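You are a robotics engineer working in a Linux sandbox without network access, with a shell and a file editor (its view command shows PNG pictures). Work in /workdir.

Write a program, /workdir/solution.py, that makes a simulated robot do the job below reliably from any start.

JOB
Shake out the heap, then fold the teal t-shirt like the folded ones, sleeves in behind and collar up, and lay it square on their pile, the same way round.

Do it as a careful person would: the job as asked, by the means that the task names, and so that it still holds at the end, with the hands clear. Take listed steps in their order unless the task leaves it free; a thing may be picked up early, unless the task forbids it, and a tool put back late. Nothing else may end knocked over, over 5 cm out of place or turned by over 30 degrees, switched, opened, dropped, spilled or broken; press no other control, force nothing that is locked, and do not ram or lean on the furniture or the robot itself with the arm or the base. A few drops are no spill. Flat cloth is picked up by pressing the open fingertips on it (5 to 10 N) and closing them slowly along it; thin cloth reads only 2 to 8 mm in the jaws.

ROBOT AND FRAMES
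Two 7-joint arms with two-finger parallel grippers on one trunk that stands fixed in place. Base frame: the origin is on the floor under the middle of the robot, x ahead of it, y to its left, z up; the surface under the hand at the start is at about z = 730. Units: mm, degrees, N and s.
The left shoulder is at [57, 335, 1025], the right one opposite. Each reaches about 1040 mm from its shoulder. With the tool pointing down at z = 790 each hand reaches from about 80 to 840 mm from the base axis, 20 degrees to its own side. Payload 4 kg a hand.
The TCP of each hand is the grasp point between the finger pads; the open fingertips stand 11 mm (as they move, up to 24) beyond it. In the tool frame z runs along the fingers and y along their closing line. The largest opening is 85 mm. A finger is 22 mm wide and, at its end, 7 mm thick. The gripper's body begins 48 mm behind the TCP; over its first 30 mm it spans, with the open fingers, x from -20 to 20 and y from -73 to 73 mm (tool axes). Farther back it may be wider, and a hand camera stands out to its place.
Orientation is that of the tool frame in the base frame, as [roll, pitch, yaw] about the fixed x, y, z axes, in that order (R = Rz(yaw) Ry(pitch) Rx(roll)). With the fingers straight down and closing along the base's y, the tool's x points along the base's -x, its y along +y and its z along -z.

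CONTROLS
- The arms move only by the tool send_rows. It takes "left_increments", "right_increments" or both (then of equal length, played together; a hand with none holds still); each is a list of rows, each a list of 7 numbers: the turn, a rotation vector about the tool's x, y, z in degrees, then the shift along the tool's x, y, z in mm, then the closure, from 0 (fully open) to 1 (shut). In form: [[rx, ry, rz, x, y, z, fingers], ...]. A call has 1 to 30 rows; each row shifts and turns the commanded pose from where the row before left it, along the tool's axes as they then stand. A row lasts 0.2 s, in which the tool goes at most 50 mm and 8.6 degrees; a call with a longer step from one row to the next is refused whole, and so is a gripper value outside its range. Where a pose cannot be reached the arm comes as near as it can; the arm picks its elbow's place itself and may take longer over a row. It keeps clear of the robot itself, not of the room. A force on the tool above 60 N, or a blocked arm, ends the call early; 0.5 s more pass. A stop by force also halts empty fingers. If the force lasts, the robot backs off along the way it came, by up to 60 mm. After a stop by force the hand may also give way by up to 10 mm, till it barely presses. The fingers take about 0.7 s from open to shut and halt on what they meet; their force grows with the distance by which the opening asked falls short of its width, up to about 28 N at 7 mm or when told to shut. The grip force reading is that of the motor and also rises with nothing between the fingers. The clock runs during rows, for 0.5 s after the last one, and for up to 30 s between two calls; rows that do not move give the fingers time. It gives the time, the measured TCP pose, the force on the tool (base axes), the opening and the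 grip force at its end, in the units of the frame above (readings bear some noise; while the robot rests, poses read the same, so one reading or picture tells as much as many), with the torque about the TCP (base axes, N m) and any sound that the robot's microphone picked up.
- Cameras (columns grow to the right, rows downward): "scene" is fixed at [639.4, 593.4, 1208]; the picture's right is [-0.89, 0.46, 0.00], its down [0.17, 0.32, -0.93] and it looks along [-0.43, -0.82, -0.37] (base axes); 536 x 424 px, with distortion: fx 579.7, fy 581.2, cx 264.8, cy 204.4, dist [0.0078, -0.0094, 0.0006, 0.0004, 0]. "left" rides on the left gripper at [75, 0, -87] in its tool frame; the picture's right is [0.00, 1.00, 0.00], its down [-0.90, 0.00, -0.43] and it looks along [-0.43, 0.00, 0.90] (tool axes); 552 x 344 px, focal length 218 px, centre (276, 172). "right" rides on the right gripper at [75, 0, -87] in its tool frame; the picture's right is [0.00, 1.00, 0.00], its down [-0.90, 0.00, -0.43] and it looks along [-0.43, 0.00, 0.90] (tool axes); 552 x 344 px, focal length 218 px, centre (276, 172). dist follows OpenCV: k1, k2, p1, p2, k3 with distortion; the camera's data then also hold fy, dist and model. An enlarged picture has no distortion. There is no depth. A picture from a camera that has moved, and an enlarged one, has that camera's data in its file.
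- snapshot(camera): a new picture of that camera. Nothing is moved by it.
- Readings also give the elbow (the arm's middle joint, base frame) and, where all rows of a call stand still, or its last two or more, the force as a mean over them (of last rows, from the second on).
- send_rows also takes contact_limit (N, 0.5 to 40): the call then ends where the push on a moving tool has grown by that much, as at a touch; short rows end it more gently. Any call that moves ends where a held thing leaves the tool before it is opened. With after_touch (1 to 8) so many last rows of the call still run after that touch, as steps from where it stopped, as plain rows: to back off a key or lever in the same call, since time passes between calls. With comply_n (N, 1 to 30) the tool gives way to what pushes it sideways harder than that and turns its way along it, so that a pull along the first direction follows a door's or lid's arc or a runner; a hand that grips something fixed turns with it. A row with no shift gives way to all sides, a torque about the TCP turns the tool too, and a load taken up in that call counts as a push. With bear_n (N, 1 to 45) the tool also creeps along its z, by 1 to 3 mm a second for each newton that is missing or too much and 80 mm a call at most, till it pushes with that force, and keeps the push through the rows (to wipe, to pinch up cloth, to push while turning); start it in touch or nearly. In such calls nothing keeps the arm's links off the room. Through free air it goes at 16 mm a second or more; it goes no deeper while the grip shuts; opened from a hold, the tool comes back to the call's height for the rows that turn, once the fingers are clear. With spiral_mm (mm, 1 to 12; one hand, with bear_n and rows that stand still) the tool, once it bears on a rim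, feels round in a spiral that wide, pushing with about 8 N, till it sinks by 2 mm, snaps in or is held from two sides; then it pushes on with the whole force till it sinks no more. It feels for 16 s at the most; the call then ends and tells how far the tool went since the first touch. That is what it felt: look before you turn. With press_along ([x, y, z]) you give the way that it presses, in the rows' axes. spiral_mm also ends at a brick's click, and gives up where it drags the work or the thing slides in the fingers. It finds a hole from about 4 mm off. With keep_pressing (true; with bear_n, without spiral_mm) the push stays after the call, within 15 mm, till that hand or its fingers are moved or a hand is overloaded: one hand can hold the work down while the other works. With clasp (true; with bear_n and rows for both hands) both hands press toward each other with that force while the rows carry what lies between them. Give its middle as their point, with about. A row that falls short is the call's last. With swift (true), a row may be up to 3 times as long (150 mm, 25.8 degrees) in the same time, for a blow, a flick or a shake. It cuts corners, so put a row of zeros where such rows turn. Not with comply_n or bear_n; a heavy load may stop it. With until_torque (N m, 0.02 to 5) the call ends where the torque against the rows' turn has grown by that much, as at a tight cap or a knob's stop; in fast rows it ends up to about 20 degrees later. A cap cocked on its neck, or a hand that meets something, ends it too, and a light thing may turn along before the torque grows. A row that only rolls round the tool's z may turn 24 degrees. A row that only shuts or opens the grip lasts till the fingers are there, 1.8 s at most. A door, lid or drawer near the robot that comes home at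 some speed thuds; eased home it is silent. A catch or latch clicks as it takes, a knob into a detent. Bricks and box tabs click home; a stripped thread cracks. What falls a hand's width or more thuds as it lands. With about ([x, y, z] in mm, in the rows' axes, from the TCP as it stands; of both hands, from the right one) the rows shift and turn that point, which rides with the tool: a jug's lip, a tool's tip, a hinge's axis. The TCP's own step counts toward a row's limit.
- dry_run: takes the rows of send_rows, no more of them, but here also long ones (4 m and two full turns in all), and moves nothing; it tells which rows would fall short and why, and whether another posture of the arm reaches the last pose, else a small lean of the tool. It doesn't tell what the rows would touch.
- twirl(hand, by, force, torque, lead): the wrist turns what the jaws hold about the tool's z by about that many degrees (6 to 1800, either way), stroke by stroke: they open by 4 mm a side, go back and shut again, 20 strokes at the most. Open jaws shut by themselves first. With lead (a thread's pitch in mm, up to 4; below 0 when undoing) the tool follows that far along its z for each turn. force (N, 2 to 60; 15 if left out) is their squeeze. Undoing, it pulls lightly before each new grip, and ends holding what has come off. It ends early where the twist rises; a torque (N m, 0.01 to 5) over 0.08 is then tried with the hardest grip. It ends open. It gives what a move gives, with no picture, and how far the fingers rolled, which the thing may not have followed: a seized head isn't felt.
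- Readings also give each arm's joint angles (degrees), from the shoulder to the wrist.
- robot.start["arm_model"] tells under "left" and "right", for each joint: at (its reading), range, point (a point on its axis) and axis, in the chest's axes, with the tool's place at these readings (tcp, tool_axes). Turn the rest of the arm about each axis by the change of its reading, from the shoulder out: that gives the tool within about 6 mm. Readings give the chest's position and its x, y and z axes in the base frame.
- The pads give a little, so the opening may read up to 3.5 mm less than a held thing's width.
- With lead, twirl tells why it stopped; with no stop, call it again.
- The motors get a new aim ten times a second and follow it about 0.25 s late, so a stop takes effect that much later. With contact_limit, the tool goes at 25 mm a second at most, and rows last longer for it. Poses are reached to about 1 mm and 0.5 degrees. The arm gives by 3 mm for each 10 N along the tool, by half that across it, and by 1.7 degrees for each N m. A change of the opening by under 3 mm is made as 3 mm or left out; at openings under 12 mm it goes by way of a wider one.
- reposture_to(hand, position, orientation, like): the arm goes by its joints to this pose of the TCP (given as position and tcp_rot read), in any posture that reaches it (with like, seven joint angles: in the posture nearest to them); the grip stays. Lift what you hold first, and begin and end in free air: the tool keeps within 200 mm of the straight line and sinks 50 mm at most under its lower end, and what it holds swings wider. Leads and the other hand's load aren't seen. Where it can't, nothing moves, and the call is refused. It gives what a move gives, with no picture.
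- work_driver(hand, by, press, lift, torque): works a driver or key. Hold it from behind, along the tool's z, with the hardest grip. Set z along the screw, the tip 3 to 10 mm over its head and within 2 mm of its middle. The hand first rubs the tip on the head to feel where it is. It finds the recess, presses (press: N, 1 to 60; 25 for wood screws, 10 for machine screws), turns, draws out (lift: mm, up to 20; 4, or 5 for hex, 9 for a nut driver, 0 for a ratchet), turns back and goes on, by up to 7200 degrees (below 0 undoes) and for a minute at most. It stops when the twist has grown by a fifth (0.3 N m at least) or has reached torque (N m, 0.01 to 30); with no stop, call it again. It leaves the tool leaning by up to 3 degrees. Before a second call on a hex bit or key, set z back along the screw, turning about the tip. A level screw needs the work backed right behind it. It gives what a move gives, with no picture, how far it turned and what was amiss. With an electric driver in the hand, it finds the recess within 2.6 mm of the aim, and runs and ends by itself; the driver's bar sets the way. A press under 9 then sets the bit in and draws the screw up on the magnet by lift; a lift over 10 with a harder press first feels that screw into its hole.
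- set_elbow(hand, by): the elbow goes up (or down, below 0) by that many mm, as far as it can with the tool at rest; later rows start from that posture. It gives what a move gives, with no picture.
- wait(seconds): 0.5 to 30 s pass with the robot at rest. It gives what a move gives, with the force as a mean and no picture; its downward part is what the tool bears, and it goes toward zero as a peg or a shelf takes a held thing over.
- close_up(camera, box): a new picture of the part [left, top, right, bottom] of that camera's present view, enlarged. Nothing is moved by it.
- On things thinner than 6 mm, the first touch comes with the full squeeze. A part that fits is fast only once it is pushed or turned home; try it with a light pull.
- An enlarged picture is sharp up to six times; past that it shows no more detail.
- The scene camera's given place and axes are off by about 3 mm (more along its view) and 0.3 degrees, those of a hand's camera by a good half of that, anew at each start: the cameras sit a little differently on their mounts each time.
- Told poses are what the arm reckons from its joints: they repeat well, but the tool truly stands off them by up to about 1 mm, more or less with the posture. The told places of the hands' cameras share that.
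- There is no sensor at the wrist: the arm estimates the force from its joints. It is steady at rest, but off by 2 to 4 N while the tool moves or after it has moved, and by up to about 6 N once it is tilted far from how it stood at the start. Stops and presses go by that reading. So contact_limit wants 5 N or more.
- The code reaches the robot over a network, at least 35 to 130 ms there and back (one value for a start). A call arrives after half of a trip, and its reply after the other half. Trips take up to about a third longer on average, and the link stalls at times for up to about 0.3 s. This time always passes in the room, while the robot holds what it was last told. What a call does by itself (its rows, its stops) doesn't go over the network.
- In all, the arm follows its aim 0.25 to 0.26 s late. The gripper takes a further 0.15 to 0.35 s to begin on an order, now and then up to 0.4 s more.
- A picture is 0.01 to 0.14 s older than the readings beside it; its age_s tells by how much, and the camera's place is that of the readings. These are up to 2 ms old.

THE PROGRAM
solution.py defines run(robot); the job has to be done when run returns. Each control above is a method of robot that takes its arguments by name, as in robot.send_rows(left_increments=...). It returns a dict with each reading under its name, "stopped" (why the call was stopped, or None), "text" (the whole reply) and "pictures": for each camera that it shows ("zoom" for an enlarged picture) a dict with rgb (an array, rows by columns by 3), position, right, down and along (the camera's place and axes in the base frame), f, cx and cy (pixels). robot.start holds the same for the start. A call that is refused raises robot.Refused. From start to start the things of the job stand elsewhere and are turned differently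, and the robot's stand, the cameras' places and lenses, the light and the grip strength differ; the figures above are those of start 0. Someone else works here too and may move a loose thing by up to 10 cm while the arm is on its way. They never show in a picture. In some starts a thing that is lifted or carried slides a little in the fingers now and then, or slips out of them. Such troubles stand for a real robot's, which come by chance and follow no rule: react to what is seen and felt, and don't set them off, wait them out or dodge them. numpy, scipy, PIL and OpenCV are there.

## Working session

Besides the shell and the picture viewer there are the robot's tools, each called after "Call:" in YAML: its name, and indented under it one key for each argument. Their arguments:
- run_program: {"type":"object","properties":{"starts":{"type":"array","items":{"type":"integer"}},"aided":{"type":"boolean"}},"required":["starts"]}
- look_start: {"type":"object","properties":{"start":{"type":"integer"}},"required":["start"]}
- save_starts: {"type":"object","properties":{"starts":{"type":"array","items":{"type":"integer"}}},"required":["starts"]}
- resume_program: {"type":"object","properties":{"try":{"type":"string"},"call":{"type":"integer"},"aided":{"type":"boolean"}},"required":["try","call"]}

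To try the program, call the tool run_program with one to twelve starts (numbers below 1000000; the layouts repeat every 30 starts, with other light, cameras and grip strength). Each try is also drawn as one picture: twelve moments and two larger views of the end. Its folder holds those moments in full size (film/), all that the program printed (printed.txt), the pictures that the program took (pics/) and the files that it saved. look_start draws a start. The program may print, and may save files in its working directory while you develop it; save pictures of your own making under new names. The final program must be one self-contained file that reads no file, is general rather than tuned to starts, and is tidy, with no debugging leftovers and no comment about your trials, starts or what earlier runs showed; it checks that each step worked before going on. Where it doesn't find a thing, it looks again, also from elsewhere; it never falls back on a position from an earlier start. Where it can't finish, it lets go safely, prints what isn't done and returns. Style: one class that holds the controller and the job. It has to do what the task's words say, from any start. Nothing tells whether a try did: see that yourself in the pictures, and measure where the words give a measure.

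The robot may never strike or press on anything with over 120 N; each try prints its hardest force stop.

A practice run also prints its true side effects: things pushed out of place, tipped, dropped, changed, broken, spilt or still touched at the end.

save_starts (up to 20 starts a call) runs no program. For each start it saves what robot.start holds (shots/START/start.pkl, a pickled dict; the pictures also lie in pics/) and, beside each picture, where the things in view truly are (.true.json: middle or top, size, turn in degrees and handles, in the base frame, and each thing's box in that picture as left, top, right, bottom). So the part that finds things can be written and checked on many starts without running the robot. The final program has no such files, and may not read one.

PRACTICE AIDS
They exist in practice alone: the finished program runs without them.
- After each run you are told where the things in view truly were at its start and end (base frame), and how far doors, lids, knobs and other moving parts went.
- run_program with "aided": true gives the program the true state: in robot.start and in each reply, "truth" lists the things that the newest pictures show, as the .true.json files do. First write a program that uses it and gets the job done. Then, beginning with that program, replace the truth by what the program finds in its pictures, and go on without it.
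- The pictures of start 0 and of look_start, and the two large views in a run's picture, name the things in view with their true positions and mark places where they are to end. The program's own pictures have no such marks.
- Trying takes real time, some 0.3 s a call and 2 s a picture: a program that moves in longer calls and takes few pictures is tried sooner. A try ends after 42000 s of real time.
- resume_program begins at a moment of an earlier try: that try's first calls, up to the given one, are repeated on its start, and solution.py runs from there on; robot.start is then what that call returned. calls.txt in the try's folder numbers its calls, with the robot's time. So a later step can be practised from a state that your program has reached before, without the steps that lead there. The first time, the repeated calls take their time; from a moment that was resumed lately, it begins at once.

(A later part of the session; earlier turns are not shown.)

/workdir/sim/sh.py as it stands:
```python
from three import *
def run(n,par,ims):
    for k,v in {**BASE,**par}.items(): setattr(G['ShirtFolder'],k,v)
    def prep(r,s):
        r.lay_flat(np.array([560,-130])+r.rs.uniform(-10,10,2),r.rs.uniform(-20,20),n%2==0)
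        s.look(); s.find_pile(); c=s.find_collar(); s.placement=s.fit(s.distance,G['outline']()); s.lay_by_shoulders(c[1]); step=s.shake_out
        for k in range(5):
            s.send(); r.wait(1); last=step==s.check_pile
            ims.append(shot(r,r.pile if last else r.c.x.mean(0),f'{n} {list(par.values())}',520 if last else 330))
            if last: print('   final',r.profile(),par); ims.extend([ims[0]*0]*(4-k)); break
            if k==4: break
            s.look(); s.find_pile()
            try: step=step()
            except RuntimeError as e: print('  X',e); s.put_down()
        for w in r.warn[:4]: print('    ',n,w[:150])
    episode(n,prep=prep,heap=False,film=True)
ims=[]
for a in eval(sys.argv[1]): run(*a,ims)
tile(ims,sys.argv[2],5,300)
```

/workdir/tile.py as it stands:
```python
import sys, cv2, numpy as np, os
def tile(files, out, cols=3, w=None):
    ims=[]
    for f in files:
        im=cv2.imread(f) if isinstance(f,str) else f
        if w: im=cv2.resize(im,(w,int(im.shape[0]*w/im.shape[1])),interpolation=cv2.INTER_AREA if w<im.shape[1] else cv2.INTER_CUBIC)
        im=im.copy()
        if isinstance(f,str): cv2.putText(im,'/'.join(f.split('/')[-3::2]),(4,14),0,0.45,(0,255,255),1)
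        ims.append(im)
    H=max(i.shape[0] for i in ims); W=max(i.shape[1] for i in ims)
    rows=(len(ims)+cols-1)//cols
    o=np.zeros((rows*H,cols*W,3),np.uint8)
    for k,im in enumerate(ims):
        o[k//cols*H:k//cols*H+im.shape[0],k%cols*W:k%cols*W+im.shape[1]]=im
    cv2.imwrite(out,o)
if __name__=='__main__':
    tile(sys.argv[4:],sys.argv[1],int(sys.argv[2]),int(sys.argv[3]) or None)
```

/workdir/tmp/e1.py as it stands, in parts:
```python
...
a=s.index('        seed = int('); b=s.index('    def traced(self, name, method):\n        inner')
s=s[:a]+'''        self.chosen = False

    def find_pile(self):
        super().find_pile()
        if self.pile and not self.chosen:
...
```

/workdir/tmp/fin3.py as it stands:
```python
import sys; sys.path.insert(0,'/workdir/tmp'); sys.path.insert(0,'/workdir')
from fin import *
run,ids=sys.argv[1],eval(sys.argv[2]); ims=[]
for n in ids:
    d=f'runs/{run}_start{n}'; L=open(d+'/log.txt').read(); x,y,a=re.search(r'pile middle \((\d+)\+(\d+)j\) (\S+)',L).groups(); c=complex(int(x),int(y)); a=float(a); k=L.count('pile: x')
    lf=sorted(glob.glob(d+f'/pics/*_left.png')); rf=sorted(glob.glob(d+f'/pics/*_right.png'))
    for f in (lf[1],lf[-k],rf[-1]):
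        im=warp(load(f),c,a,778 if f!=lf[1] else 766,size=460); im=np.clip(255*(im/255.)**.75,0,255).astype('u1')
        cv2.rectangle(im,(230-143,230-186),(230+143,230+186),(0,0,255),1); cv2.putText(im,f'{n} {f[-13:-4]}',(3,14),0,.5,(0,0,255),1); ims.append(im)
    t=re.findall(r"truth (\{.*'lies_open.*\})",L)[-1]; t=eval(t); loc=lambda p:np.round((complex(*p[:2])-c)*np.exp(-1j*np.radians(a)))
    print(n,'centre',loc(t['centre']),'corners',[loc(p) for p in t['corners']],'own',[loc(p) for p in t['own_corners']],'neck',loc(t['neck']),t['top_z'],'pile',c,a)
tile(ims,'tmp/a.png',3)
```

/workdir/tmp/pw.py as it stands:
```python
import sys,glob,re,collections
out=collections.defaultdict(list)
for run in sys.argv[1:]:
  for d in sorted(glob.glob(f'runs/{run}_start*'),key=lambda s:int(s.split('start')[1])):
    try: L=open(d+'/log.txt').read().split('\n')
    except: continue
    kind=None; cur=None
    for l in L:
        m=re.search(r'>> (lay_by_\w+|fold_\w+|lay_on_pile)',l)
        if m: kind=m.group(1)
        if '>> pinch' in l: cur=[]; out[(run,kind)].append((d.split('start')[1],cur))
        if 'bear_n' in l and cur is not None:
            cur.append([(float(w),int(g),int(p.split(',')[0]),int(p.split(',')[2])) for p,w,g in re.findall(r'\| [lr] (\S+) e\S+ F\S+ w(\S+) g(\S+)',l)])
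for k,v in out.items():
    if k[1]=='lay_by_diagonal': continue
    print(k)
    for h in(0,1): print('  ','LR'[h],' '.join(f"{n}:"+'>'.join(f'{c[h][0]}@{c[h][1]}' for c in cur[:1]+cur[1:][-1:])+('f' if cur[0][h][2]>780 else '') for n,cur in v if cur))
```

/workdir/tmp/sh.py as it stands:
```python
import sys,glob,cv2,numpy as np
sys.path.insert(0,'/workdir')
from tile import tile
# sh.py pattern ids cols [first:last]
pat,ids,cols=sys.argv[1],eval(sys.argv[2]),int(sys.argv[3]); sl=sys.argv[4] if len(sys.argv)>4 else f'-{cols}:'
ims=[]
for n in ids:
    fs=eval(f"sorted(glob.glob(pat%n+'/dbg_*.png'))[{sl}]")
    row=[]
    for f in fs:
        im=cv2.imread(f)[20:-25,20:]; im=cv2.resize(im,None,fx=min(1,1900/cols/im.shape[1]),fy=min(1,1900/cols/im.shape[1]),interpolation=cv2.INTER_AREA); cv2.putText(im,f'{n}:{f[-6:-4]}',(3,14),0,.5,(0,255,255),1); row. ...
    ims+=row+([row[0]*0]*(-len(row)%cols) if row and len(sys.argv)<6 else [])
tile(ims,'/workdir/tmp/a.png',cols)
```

View /workdir/tmp/a.png

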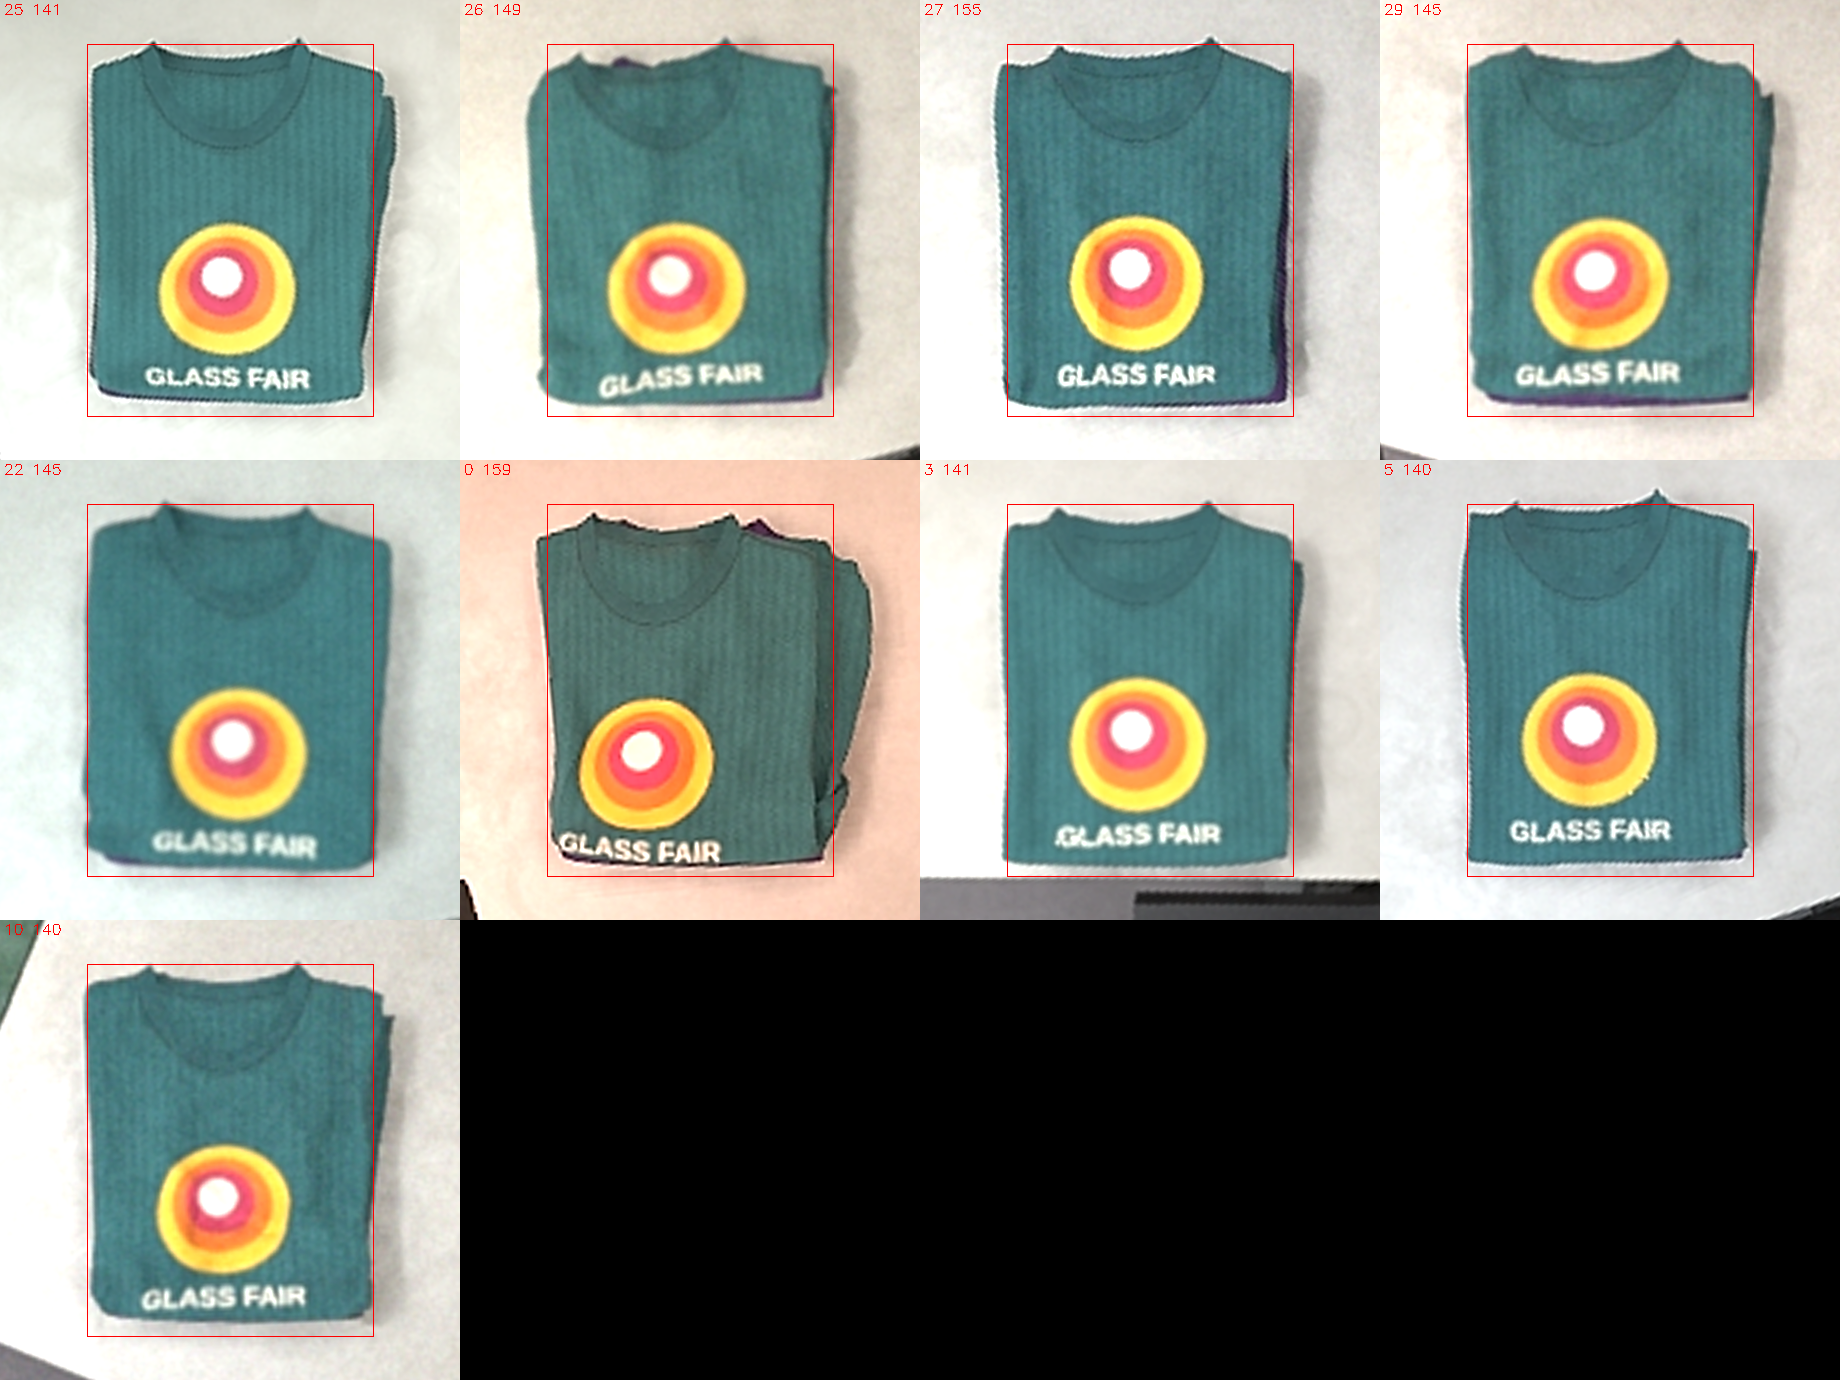

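```bash
cd /workdir; python3 tmp/fin3.py 013 "[25,26,27,29,22,3,5,10]" | sed 's/np.complex128//g' | cut -c1-260; python3 tmp/pw.py 013 | cut -c1-220; cd sim; python3 es.py ../tmp/es3.db show ../tmp/r3.txt; cd ..; python3 tmp/sh.py runs/013_start%d "[24,28,17,0]" 7 "1:30"
```

```text
25 centre (-6-9j) corners [(-163-132j), (147-151j), (155+135j), (-160+124j)] own [(149+9j), (134-110j), (65-0j), (45-71j)] neck (170+4j) 803.0 pile (511+520j) -8.0
26 centre (-8+12j) corners [(-157-126j), (144-146j), (145+150j), (-163+142j)] own [(134+45j), (150-71j), (65+58j), (45-39j)] neck (162+38j) 810.0 pile (472+442j) -15.7
27 centre (-1+10j) corners [(-160+141j), (-159-123j), (160-140j), (168+146j)] own [(135+70j), (152-62j), (77+63j), (44-49j)] neck (180+14j) 804.0 pile (486+502j) -1.7
29 centre (-2-5j) corners [(-155+133j), (-156-140j), (142-163j), (157+140j)] own [(164+51j), (125-118j), (66+40j), (41-65j)] neck (169+9j) 806.0 pile (472+489j) 16.2
22 centre (-6-1j) corners [(-164-144j), (149-156j), (156+133j), (-148+147j)] own [(137+48j), (119-104j), (66+40j), (37-44j)] neck (179-0j) 806.0 pile (472+404j) -12.9
3 centre (-10+4j) corners [(-167+148j), (-164-132j), (152-139j), (167+140j)] own [(122+30j), (137-84j), (53+56j), (42-62j)] neck (172+20j) 799.0 pile (386+443j) 0.3
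5 centre (-2+5j) corners [(-155-138j), (158-137j), (177+140j), (-169+138j)] own [(136+34j), (142-84j), (74+52j), (66-61j)] neck (183+25j) 801.0 pile (471+395j) -17.9
10 centre (-5-6j) corners [(-158+128j), (-153-139j), (135-163j), (157+137j)] own [(161+51j), (144-95j), (65+43j), (41-66j)] neck (168+8j) 811.0 pile (469+522j) 22.3
('013', 'lay_by_shoulders')
   L 0:4.4@8>3.5@28 3:4.1@7>3.2@25 5:5.5@4>3.6@26 10:4.4@6>4.0@9 17:3.8@10 17:3.8@11 22:4.3@6>4.3@4 24:4.0@14f 25:3.6@10>2.8@36 26:4.1@8>3.2@30 27:6.2@19>6.2@18 28:6.5@11>6.5@10 29:3.9@11
   R 0:4.4@6>4.0@9 3:6.4@18>6.4@18 5:4.0@6>3.2@26 10:4.4@5>3.1@25 17:3.1@39 17:4.5@17 22:5.8@7>4.3@21 24:4.0@10 25:4.0@6>3.6@13 26:4.9@4>4.1@9 27:3.5@8>3.1@37 28:4.5@5>3.2@26 29:3.9@43
('013', 'lay_by_hem')
   L 0:6.8@10>6.8@10 0:2.9@28>2.9@28f 3:4.3@7>3.2@25 5:4.8@15 10:6.1@8>5.2@25 17:3.5@10>2.8@38 22:6.5@7>4.7@21 24:5.2@14 24:4.0@14 24:5.2@9>3.6@40f 24:6.1@11f 24:3.6@40f 25:4.0@36>4.0@36 26:4.3@8>4.1@9 27:3.9@37 27:4.3@1
   R 0:5.9@9>4.0@28f 0:5.3@7>3.5@28f 3:4.9@6>3.2@25 5:4.4@25f 10:7.6@10>7.6@10 17:5.9@27>5.9@27 22:2.9@8>2.5@21 24:5.7@12 24:3.6@39f 24:4.4@12>4.4@12f 24:3.6@12f 24:4.0@15f 25:4.8@9>3.6@36f 26:3.2@28>2.7@30 27:5.1@15 27:
('013', 'fold_first_side')
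   L 0:3.5@28>3.5@28f 3:4.3@12>4.1@25 5:4.8@26>4.8@26f 10:4.0@25f 22:3.2@3>4.3@7 25:3.2@36>3.2@36f 26:3.5@6>5.1@4 27:4.3@8 29:2.7@7>4.8@16
   R 0:5.5@5>4.0@8 3:4.1@7>4.1@9f 5:4.0@7>3.6@11 10:3.6@25 22:4.7@5>3.6@21f 25:4.8@8>4.4@11 26:3.5@9>3.5@12f 27:4.3@13f 29:3.9@13>3.9@12f
('013', 'fold_second_side')
   L 0:3.5@6>3.5@28 3:4.9@3>4.9@3 5:4.4@26 10:4.4@25>4.4@24 22:2.9@7>4.3@21 25:4.4@12 26:4.1@7>4.1@7 27:3.5@14>4.7@10 29:3.9@10
   R 0:4.8@5>4.4@7 3:4.9@7>3.5@24 5:4.4@25 10:4.8@7>4.0@25 22:3.2@21>3.2@21 25:4.0@11 26:4.3@8>3.2@30 27:4.3@11>4.3@11 29:3.6@26
('013', 'lay_on_pile')
   L 0:5.3@5 3:7.5@22 5:7.6@16 10:4.4@10 22:13.3@2>3.2@20 25:4.4@6>4.4@7 26:2.4@30>4.9@18 27:5.9@11 29:5.7@9
   R 0:4.0@28 3:4.3@15 5:6.1@13 10:4.8@11 22:6.1@11>6.1@11 25:3.6@10>5.2@9 26:4.3@6>4.3@6 27:5.1@8 29:5.1@12
2299 [np.float64(27.4), np.float64(24.0), np.float64(23.8), np.float64(23.1), np.float64(24.1), np.float64(21.8), np.float64(22.3), np.float64(23.9), np.float64(21.8), np.float64(21.7), np.float64(23.2), np.float64(23.6), np.float64(23.4), np.float64(22.9), np.float64(23.0), np.float64(22.4), np.float64(21.8), np.float64(24.1), np.float64(21.9), np.float64(22.2), np.float64(22.0), np.float64(22.6), np.float64(22.2)]
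dict(UIN=40,BACK=230,HB=75,H0=129,ROLL=458,LIFT=130,SKEW=25,X1=414,Y1=-107,A1=-45,Z1=93,X2=288,Y2=14,A2=-7,Z2=91,Y3=17,A3=-4,Z3=67,PULL=8,SPEED=401,BIAS=-0,A4=-2,Y4=2)
{'UIN': 3.0, 'BACK': 18.0, 'HB': 7.0, 'H0': 7.0, 'ROLL': 32.0, 'LIFT': 13.0, 'SKEW': 29.0, 'X1': 13.0, 'Y1': 26.0, 'A1': 9.0, 'Z1': 15.0, 'X2': 19.0, 'Y2': 16.0, 'A2': 8.0, 'Z2': 17.0, 'Y3': 10.0, 'A3': 4.0, 'Z3': 15.0, 'PULL': 2.0, 'SPEED': 48.0, 'BIAS': 1.0, 'A4': 1.0, 'Y4': 2.0}
n {3: np.float64(23.1), 5: np.float64(23.7), 10: np.float64(20.5), 11: np.float64(21.0), 18: np.float64(22.4), 25: np.float64(20.6)}
lay {None: np.float64(22.2), 2: np.float64(22.4)}
bend {13: np.float64(22.3)}
```

View /workdir/tmp/a.png

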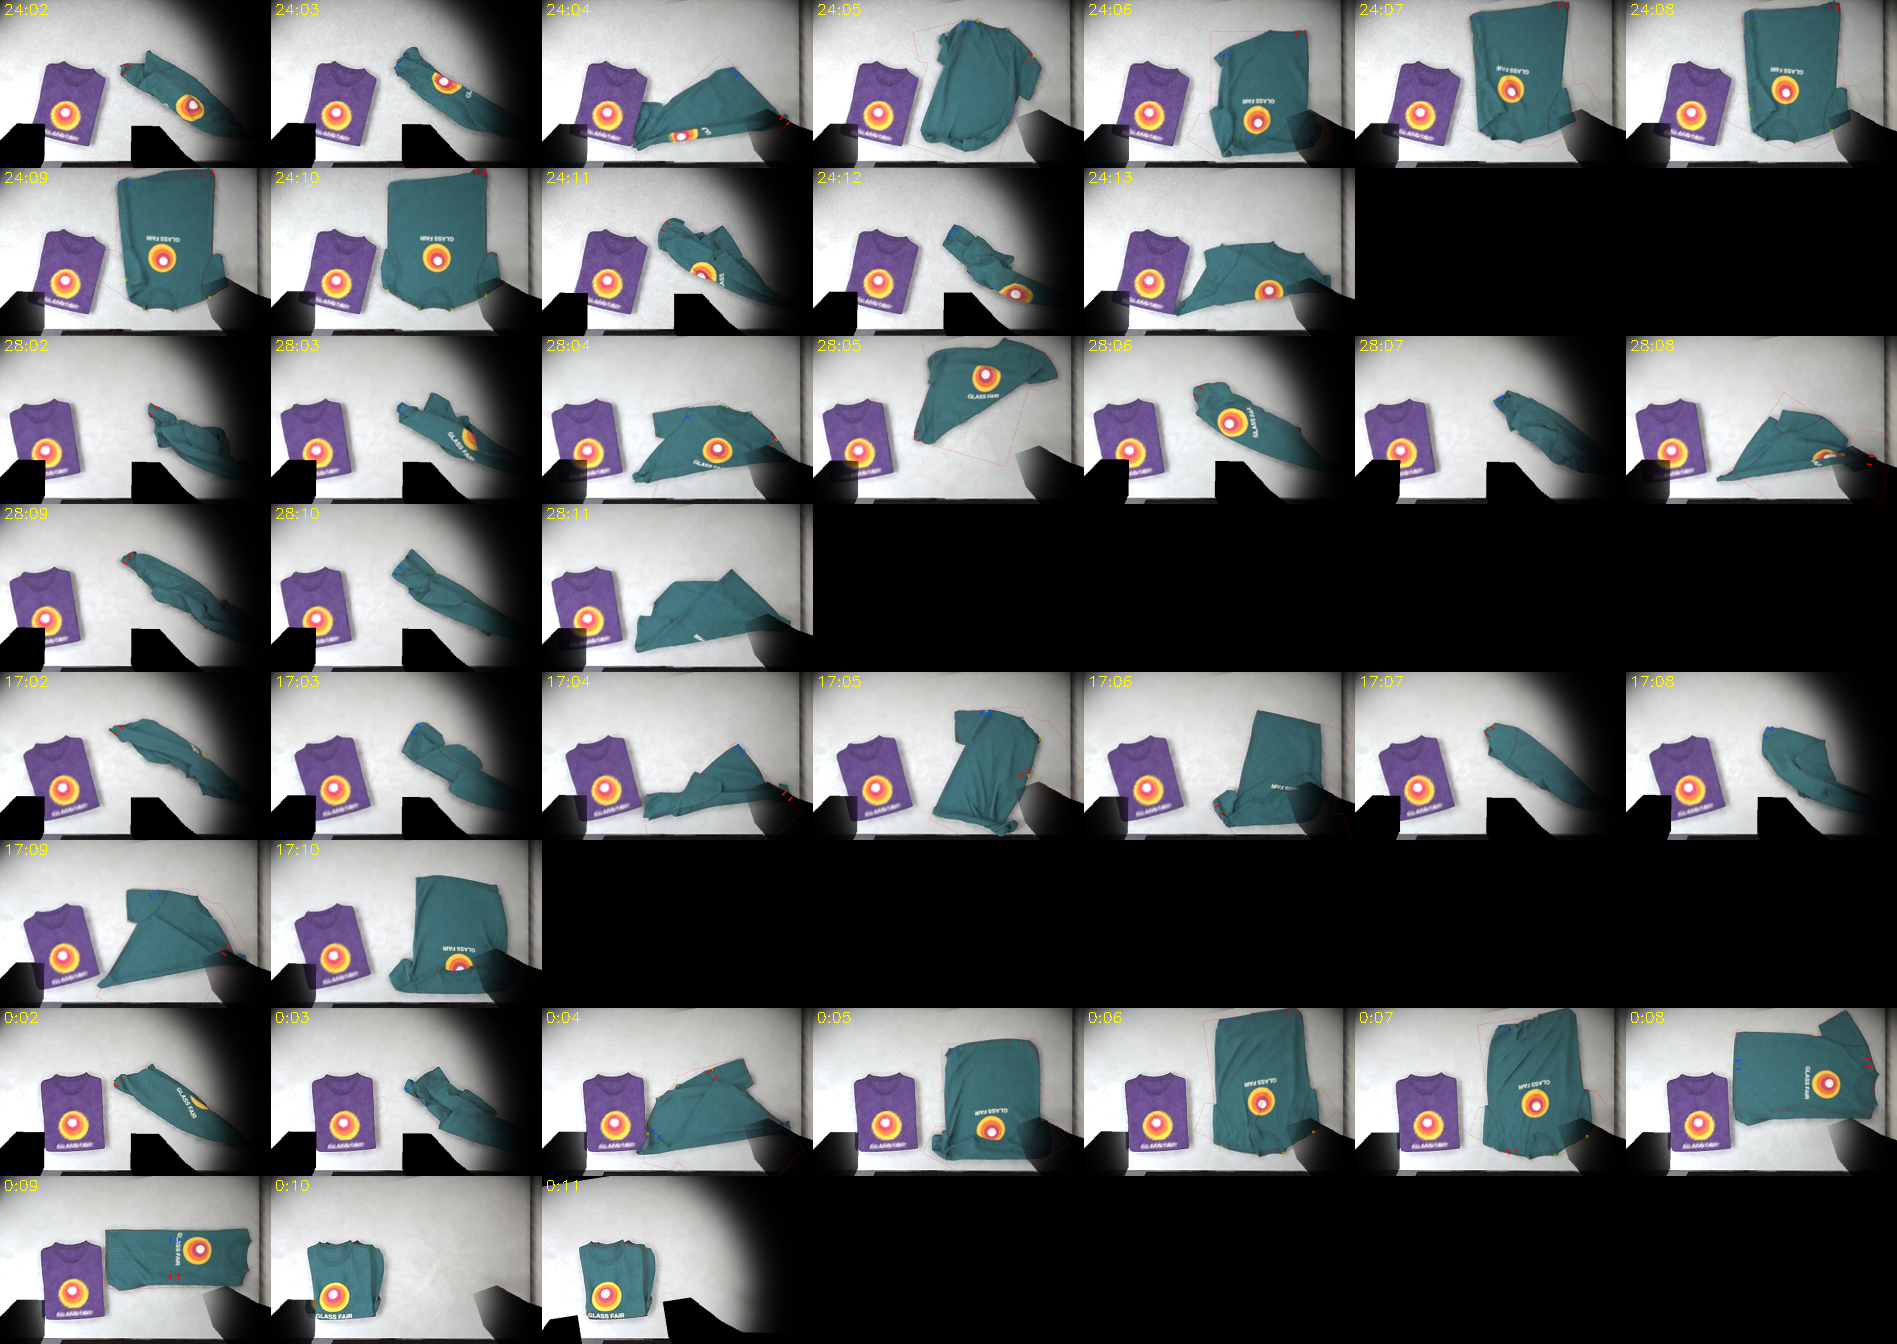

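```bash
cd /workdir; cat tmp/sh.py; grep -v "sent\|went\|truth\|snap" runs/013_start24/log.txt | cut -c1-190 | sed -n 8,70p; python3 - <<'E'
import cv2,numpy as np,sys
sys.path.insert(0,'.')
from tile import tile
ims=[cv2.imread(f'runs/013_start{n}/dbg_{k:02d}.png')[:,130:] for n,k in [(24,4),(24,5),(24,6),(24,7),(24,8),(24,9),(24,10),(0,4),(0,5),(0,6),(0,7),(0,8)]]
tile(ims,'tmp/a.png',4)
E
```

```text
import sys,glob,cv2,numpy as np
sys.path.insert(0,'/workdir')
from tile import tile
# sh.py pattern ids cols [first:last]
pat,ids,cols=sys.argv[1],eval(sys.argv[2]),int(sys.argv[3]); sl=sys.argv[4] if len(sys.argv)>4 else f'-{cols}:'
ims=[]
for n in ids:
    fs=eval(f"sorted(glob.glob(pat%n+'/dbg_*.png'))[{sl}]")
    row=[]
    for f in fs:
        im=cv2.imread(f)[20:-25,20:]; im=cv2.resize(im,None,fx=min(1,1900/cols/im.shape[1]),fy=min(1,1900/cols/im.shape[1]),interpolation=cv2.INTER_AREA); cv2.putText(im,f'{n}:{f[-6:-4]}',(3,14),0,.5,(0,255,255),1); row.append(im)
    ims+=row+([row[0]*0]*(-len(row)%cols) if row and len(sys.argv)<6 else [])
tile(ims,'/workdir/tmp/a.png',cols)
[ 1365 c  51.5] >> pinch ({'left': ((662+132j), (56))}, (56), [((450+0j), 100, 700)])
[ 1808 c  60.7] >> hang_and_lay ((400-405j), 100, 440, (691), 800)
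[ 2067 c  65.7]      !! stopped in row 5 (right hand): the force on the tool changed by as much as was asked; the commanded pose now lies on the row's line, as far along as the tool got
[ 2067 c  65.7] taut from 691 at 751
[ 2547 c  85.8] >> shake_out 
[ 2547 c  85.8]    collar None
[ 2548 c  85.8]    misfit (268+23j) 133 within12 0.31 within25 0.40 max 212 beyond 19 up False
[ 2548 c  85.8] >> lay_by_hem 
[ 2548 c  85.8] >> pinch ({'left': ((618-164j), (136)), 'right': ((388-406j), (136))}, (46), [((274-13j), 78, 412), ((934-13j), 78, 412)], [])
[ 2714 c 104.0] >> hang_and_lay ((232-215j), 78, 660, (398), False, 20)
[ 3515 c 130.5] >> shake_out 
[ 3515 c 130.5]    collar [[825.-177.j 859. -34.j]
 [693.-297.j 863. +25.j]]
[ 3515 c 130.5]    misfit (584-17j) -19 within12 0.32 within25 0.37 max 131 beyond 6 up False
[ 3515 c 130.5] >> lay_by_shoulders (array([692-296j, 863 +25j]),)
[ 3515 c 130.5] >> pinch ({'left': ((846+20j), (-5)), 'right': ((680-276j), (62))}, (60), [((490-110j), (68), (351)), ((250-110j), 90, (351)), ((870-110j), 90, (351))], ())
[ 3915 c 147.3] print area 0
[ 3915 c 147.3] >> hang_and_lay ((250-283j), 90, 580, (347))
[ 4394 c 168.4] >> shake_out 
[ 4394 c 168.4]    collar None
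[ 4394 c 168.4]    misfit (415-84j) 180 within12 0.29 within25 0.41 max 133 beyond 6 up True
[ 4394 c 168.4] >> lay_by_hem 
[ 4394 c 168.4] >> pinch ({'left': ((702+84j), (193)), 'right': ((800-282j), (193))}, (104), [((899-45j), 97, 412), ((249-45j), 97, 412)], [])
[ 4556 c 180.9] >> hang_and_lay ((925-250j), 97, 650, (408), False, 20)
[ 5365 c 199.7] >> shake_out 
[ 5365 c 199.7]    collar None
[ 5366 c 199.7]    misfit (529-67j) -174 within12 0.45 within25 0.52 max 135 beyond 11 up True
[ 5366 c 199.7] >> lay_by_hem 
[ 5366 c 199.7] >> pinch ({'left': ((876+176j), (187)), 'right': ((936-238j), (187))}, (98), [((899-45j), 97, 412), ((249-45j), 97, 412)], [])
[ 5724 c 214.7] >> hang_and_lay ((925-250j), 97, 650, (408), False, 20)
[ 6130 c 233.1] >> shake_out 
[ 6130 c 233.1]    collar [[293. +90.j 280. -59.j]
 [441.+162.j 339.-227.j]]
[ 6130 c 233.1]    misfit (527-61j) -176 within12 0.45 within25 0.60 max 112 beyond 14 up True
[ 6130 c 233.1] >> fold_first_side ((286+15j),)
[ 6130 c 233.1] >> lay_by_hem 
[ 6130 c 233.1] >> pinch ({'left': ((888+162j), (185)), 'right': ((926-238j), (185))}, (95), [((899-45j), 97, 412), ((249-45j), 97, 412)], [])
[ 6289 c 246.3] >> hang_and_lay ((925-250j), 97, 650, (408), False, 20)
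[ 6709 c 264.9] >> shake_out 
[ 6709 c 264.9]    collar [[290. +68.j 280. -81.j]
 [430.+152.j 346.-246.j]]
[ 6709 c 264.9]    misfit (557-29j) 178 within12 0.60 within25 0.70 max 162 beyond 12 up True
[ 6710 c 264.9] >> fold_first_side ((285-6j),)
[ 6710 c 264.9] first: widths [227. 227.] length 0
[ 6710 c 264.9] >> lay_by_hem 
[ 6710 c 264.9] >> pinch ({'left': ((886+162j), (185)), 'right': ((932-238j), (185))}, (96), [((899-45j), 97, 412), ((249-45j), 97, 412)], [])
[ 6863 c 277.9] >> hang_and_lay ((925-250j), 97, 650, (408), False, 20)
[ 7353 c 296.6] >> shake_out 
[ 7353 c 296.6]    collar [[288. +44.j 287.-107.j]
 [378.+197.j 354.-271.j]]
[ 7353 c 296.6]    misfit (561-34j) 178 within12 0.60 within25 0.74 max 85 beyond 17 up True
[ 7353 c 296.6] >> lay_by_diagonal 
[ 7353 c 296.6] >> pinch ({'right': ((940-246j), (176))},)
[ 7507 c 305.9] >> hang_and_trail (86,)
[ 7791 c 314.1] >> pinch ({'right': ((680+166j), (56))},)
[ 8035 c 326.2] >> hang_and_trail (206,)
[ 8186 c 334.4] >> pinch ({'left': ((654+86j), (56))}, (56), [((450+0j), 100, 700)])
[ 8387 c 344.0] >> hang_and_lay ((400-405j), 100, 440, (644), 800)
[ 8501 c 350.1]      !! stopped in row 8 (left hand): the force on the tool changed by as much as was asked; the commanded pose now lies on the row's line, as far along as the tool got
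[ 8501 c 350.1] taut from 644 at 770
[ 8717 c 369.9] Traceback (most recent call last):
  File "solution.py", line 1083, in run
    job.work()
```

View /workdir/tmp/a.png

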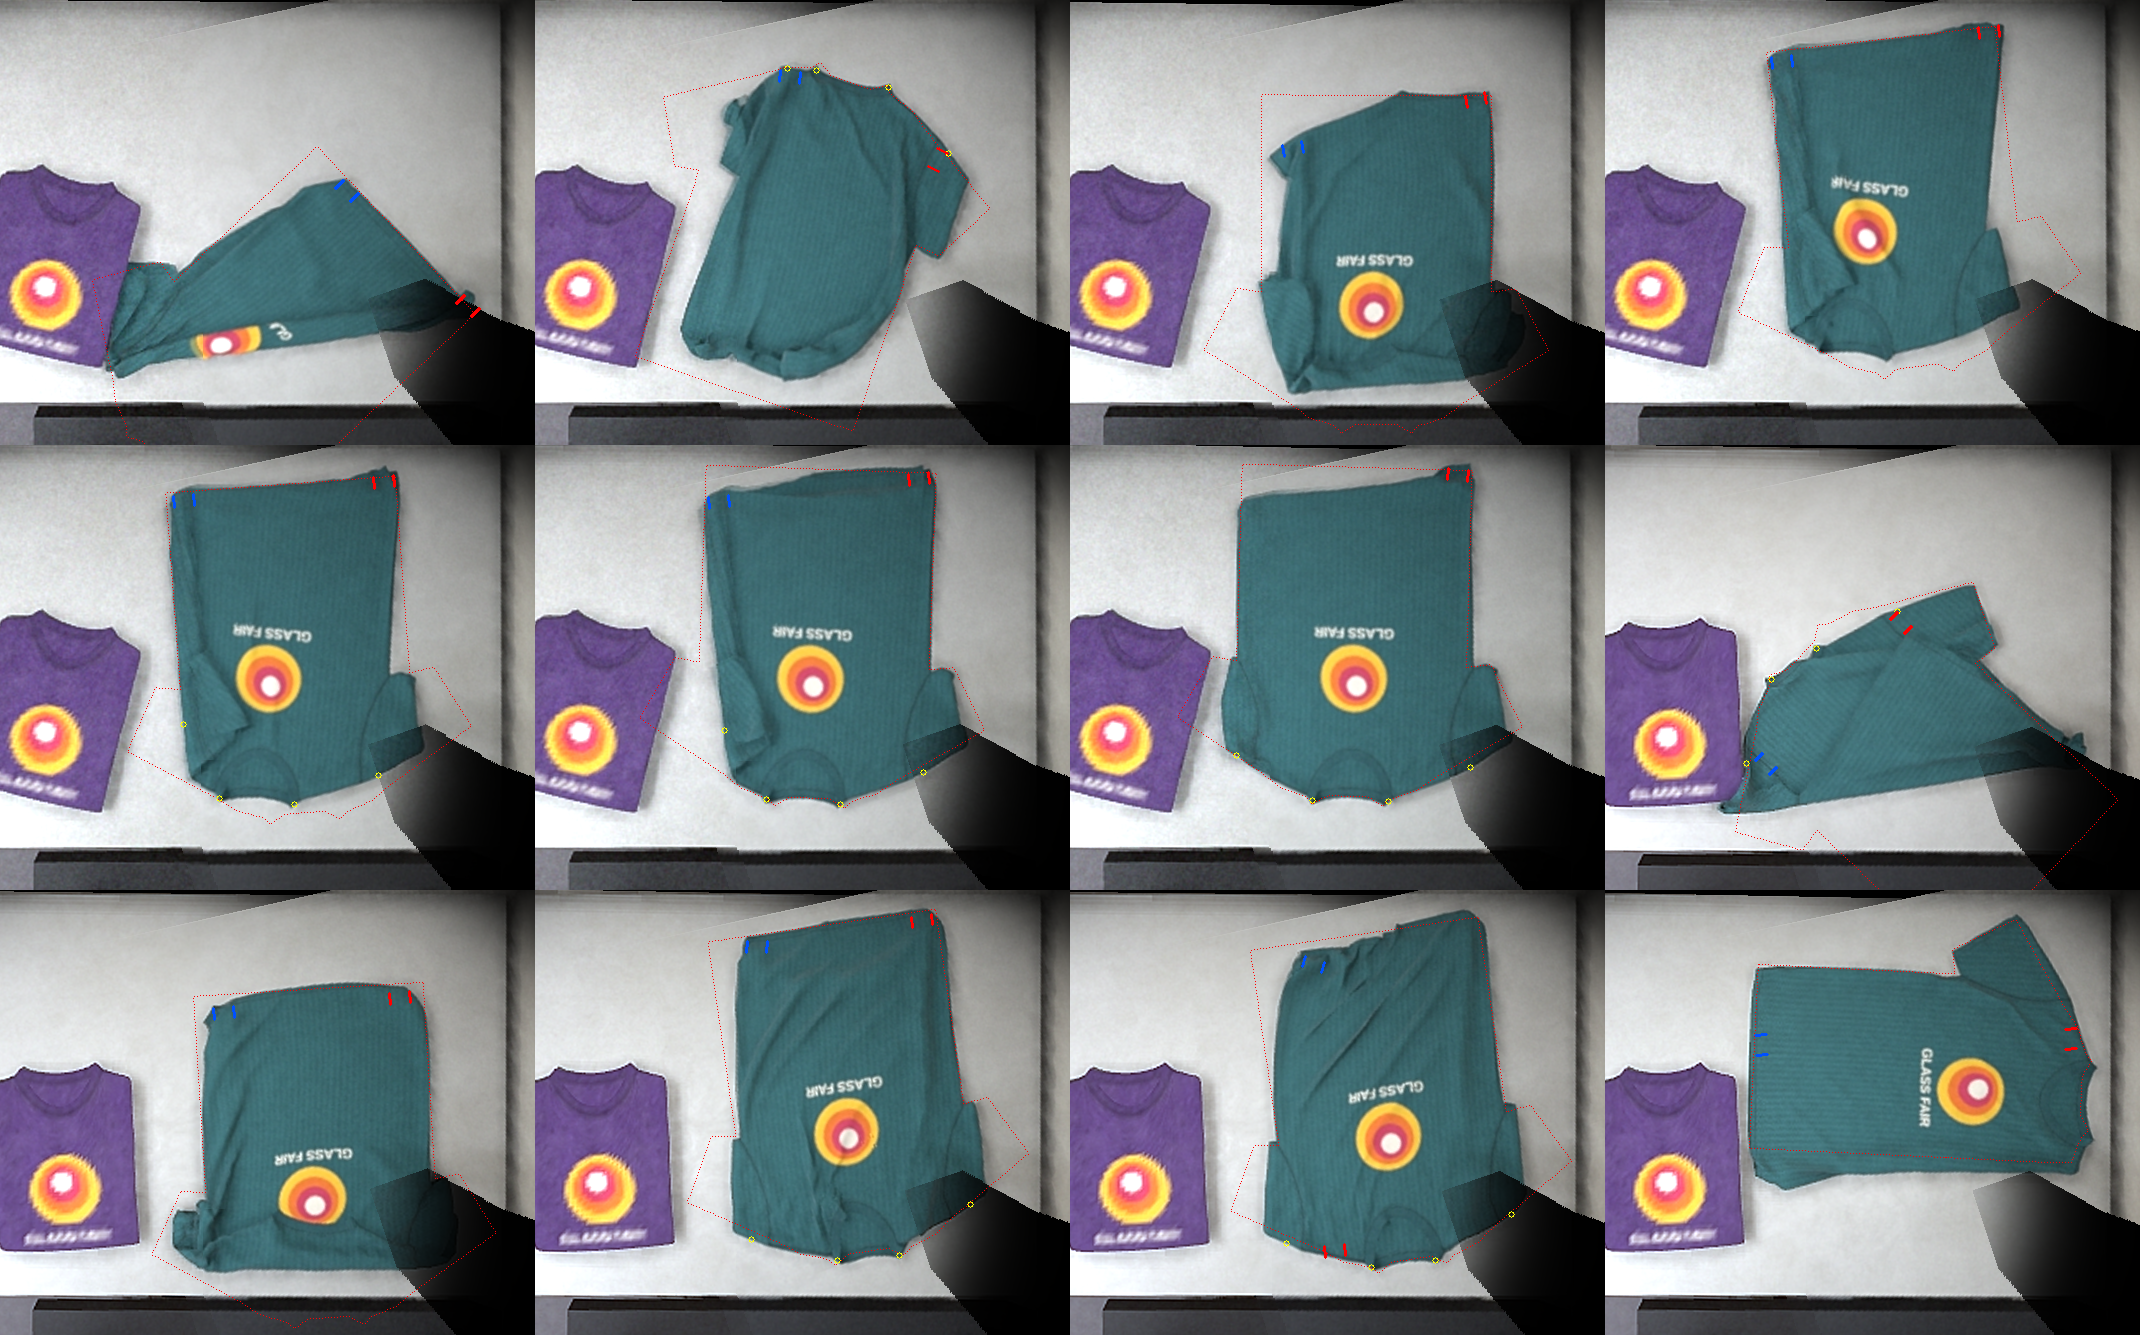

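```bash
cd /workdir; for n in 28 17; do grep -v "sent\|went\|truth\|snap\|stopped in row" runs/013_start$n/log.txt | cut -c1-170 | sed -n 8,42p; done; python3 - <<'E'
import cv2,numpy as np,sys
sys.path.insert(0,'.')
from tile import tile
ims=[cv2.imread(f'runs/013_start{n}/dbg_{k:02d}.png')[:,130:] for n,k in [(28,4),(28,5),(28,8),(28,11),(17,4),(17,5),(17,6),(17,9),(17,10),(27,4),(27,5),(27,6)]]
tile(ims,'tmp/a.png',4)
E
```

```text
[ 1430 c  54.6] >> pinch ({'left': ((616+128j), (56))}, (56), [((450+0j), 100, 700)])
[ 1869 c  63.1] >> hang_and_lay ((400-405j), 100, 440, (664), 800)
[ 2165 c  68.2] taut from 665 at 746
[ 2594 c  87.8] >> shake_out 
[ 2594 c  87.8]    collar [[596.-241.j 623.-129.j]
 [469.-366.j 618. +47.j]]
[ 2595 c  87.8]    misfit (366-73j) -17 within12 0.36 within25 0.45 max 235 beyond 122 up True
[ 2595 c  87.8] >> lay_by_shoulders (array([469-365j , 617 +47j]),)
[ 2595 c  87.8] >> pinch ({'left': ((592+48j), (70)), 'right': ((456-346j), (70))}, (70), [((490-110j), (64), (428)), ((250-110j), 90, (428)), ((870-110j), 90, (428))], (
[ 3069 c 108.2] print area 6048
[ 3069 c 108.2] >> hang_and_lay ((870-322j), 90, 580, (424))
[ 3555 c 129.9] >> shake_out 
[ 3555 c 129.9]    collar None
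[ 3556 c 129.9]    misfit (781-56j) -16 within12 0.29 within25 0.36 max 282 beyond 26 up True
[ 3556 c 129.9] >> lay_by_hem 
[ 3556 c 129.9] >> lay_by_diagonal 
[ 3556 c 129.9] >> pinch ({'right': ((486+250j), (-73))},)
[ 3815 c 140.7] >> hang_and_trail (86,)
[ 4139 c 147.7] >> pinch ({'right': ((696+208j), (56))},)
[ 4520 c 161.8] >> hang_and_trail (206,)
[ 4975 c 168.7] >> pinch ({'left': ((648+62j), (56))}, (56), [((450+0j), 100, 700)])
[ 5838 c 180.4] >> hang_and_lay ((400-405j), 100, 440, (629), 800)
[ 6085 c 186.3] taut from 630 at 750
[ 6470 c 206.2] >> shake_out 
[ 6470 c 206.2]    collar None
[ 6471 c 206.2]    misfit (278-199j) -124 within12 0.24 within25 0.29 max 232 beyond 70 up False
[ 6471 c 206.2] >> lay_by_diagonal 
[ 6471 c 206.2] >> pinch ({'right': ((368-412j), (80))},)
[ 6722 c 219.5] >> hang_and_trail (86,)
[ 7139 c 228.3] >> pinch ({'right': ((696+144j), (56))},)
[ 7457 c 241.2] >> hang_and_trail (206,)
[ 7693 c 248.2] >> pinch ({'left': ((642+150j), (56))}, (56), [((450+0j), 100, 700)])
[ 8025 c 257.3] >> hang_and_lay ((400-405j), 100, 440, (691), 800)
[ 8144 c 262.0] taut from 691 at 748
[ 8343 c 281.9] Traceback (most recent call last):
[ 1474 c  52.4] >> pinch ({'left': ((686+62j), (56))}, (56), [((450+0j), 100, 700)])
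[ 1973 c  61.7] >> hang_and_lay ((400-405j), 100, 440, (641), 800)
[ 2327 c  67.3] taut from 641 at 704
[ 2746 c  88.5] >> shake_out 
[ 2746 c  88.5]    collar None
[ 2746 c  88.5]    misfit (188-36j) 133 within12 0.33 within25 0.46 max 236 beyond 37 up False
[ 2746 c  88.5] >> lay_by_hem 
[ 2746 c  88.5] >> pinch ({'left': ((592-190j), (137)), 'right': ((370-416j), (137))}, (45), [((274-13j), 78, 412), ((934-13j), 78, 412)], [])
[ 3114 c 108.4] >> hang_and_lay ((232-215j), 78, 660, (380), False, 20)
[ 4109 c 135.2] >> shake_out 
[ 4109 c 135.2]    collar [[638.-329.j 740.-247.j]
 [469.-275.j 778. -74.j]]
[ 4110 c 135.2]    misfit (509-185j) -27 within12 0.31 within25 0.33 max 254 beyond 3 up False
[ 4110 c 135.2] >> lay_by_shoulders (array([468-274j, 777 -74j]),)
[ 4110 c 135.2] >> pinch ({'left': ((764-74j), (-4)), 'right': ((478-256j), (33))}, (32), [((490-110j), (62), (350)), ((250-110j), 90, (350)), ((870-110j), 90, (350))], (
[ 4498 c 150.4] print area 0
[ 4498 c 150.4] >> hang_and_lay ((250-283j), 90, 580, (346))
[ 4994 c 172.6] >> shake_out 
[ 4994 c 172.6]    collar None
[ 4994 c 172.6]    misfit (343-212j) 167 within12 0.41 within25 0.44 max 208 beyond 10 up False
[ 4994 c 172.6] >> lay_by_hem 
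[ 4994 c 172.6] >> lay_by_diagonal 
[ 4994 c 172.6] >> pinch ({'right': ((306+108j), (-60))},)
[ 5427 c 183.5] >> hang_and_trail (86,)
[ 5862 c 191.5] >> pinch ({'right': ((676+108j), (56))},)
[ 6160 c 204.0] >> hang_and_trail (206,)
[ 6407 c 210.9] >> pinch ({'left': ((670+76j), (56))}, (56), [((450+0j), 100, 700)])
[ 6789 c 220.1] >> hang_and_lay ((400-405j), 100, 440, (647), 800)
[ 7074 c 225.8] taut from 647 at 747
[ 7470 c 245.5] >> shake_out 
[ 7470 c 245.5]    collar None
[ 7470 c 245.5]    misfit (445-103j) -29 within12 0.33 within25 0.43 max 227 beyond 22 up False
[ 7470 c 245.5] >> lay_by_shoulders (array([444-348j, 720.         +15j]),)
[ 7470 c 245.5] >> pinch ({'left': ((702+16j), (23)), 'right': ((434-326j), (52))}, (51), [((490-110j), (62), (446)), ((250-110j), 90, (446)), ((870-110j), 90, (446))], (
[ 7757 c 261.6] print area 0
```

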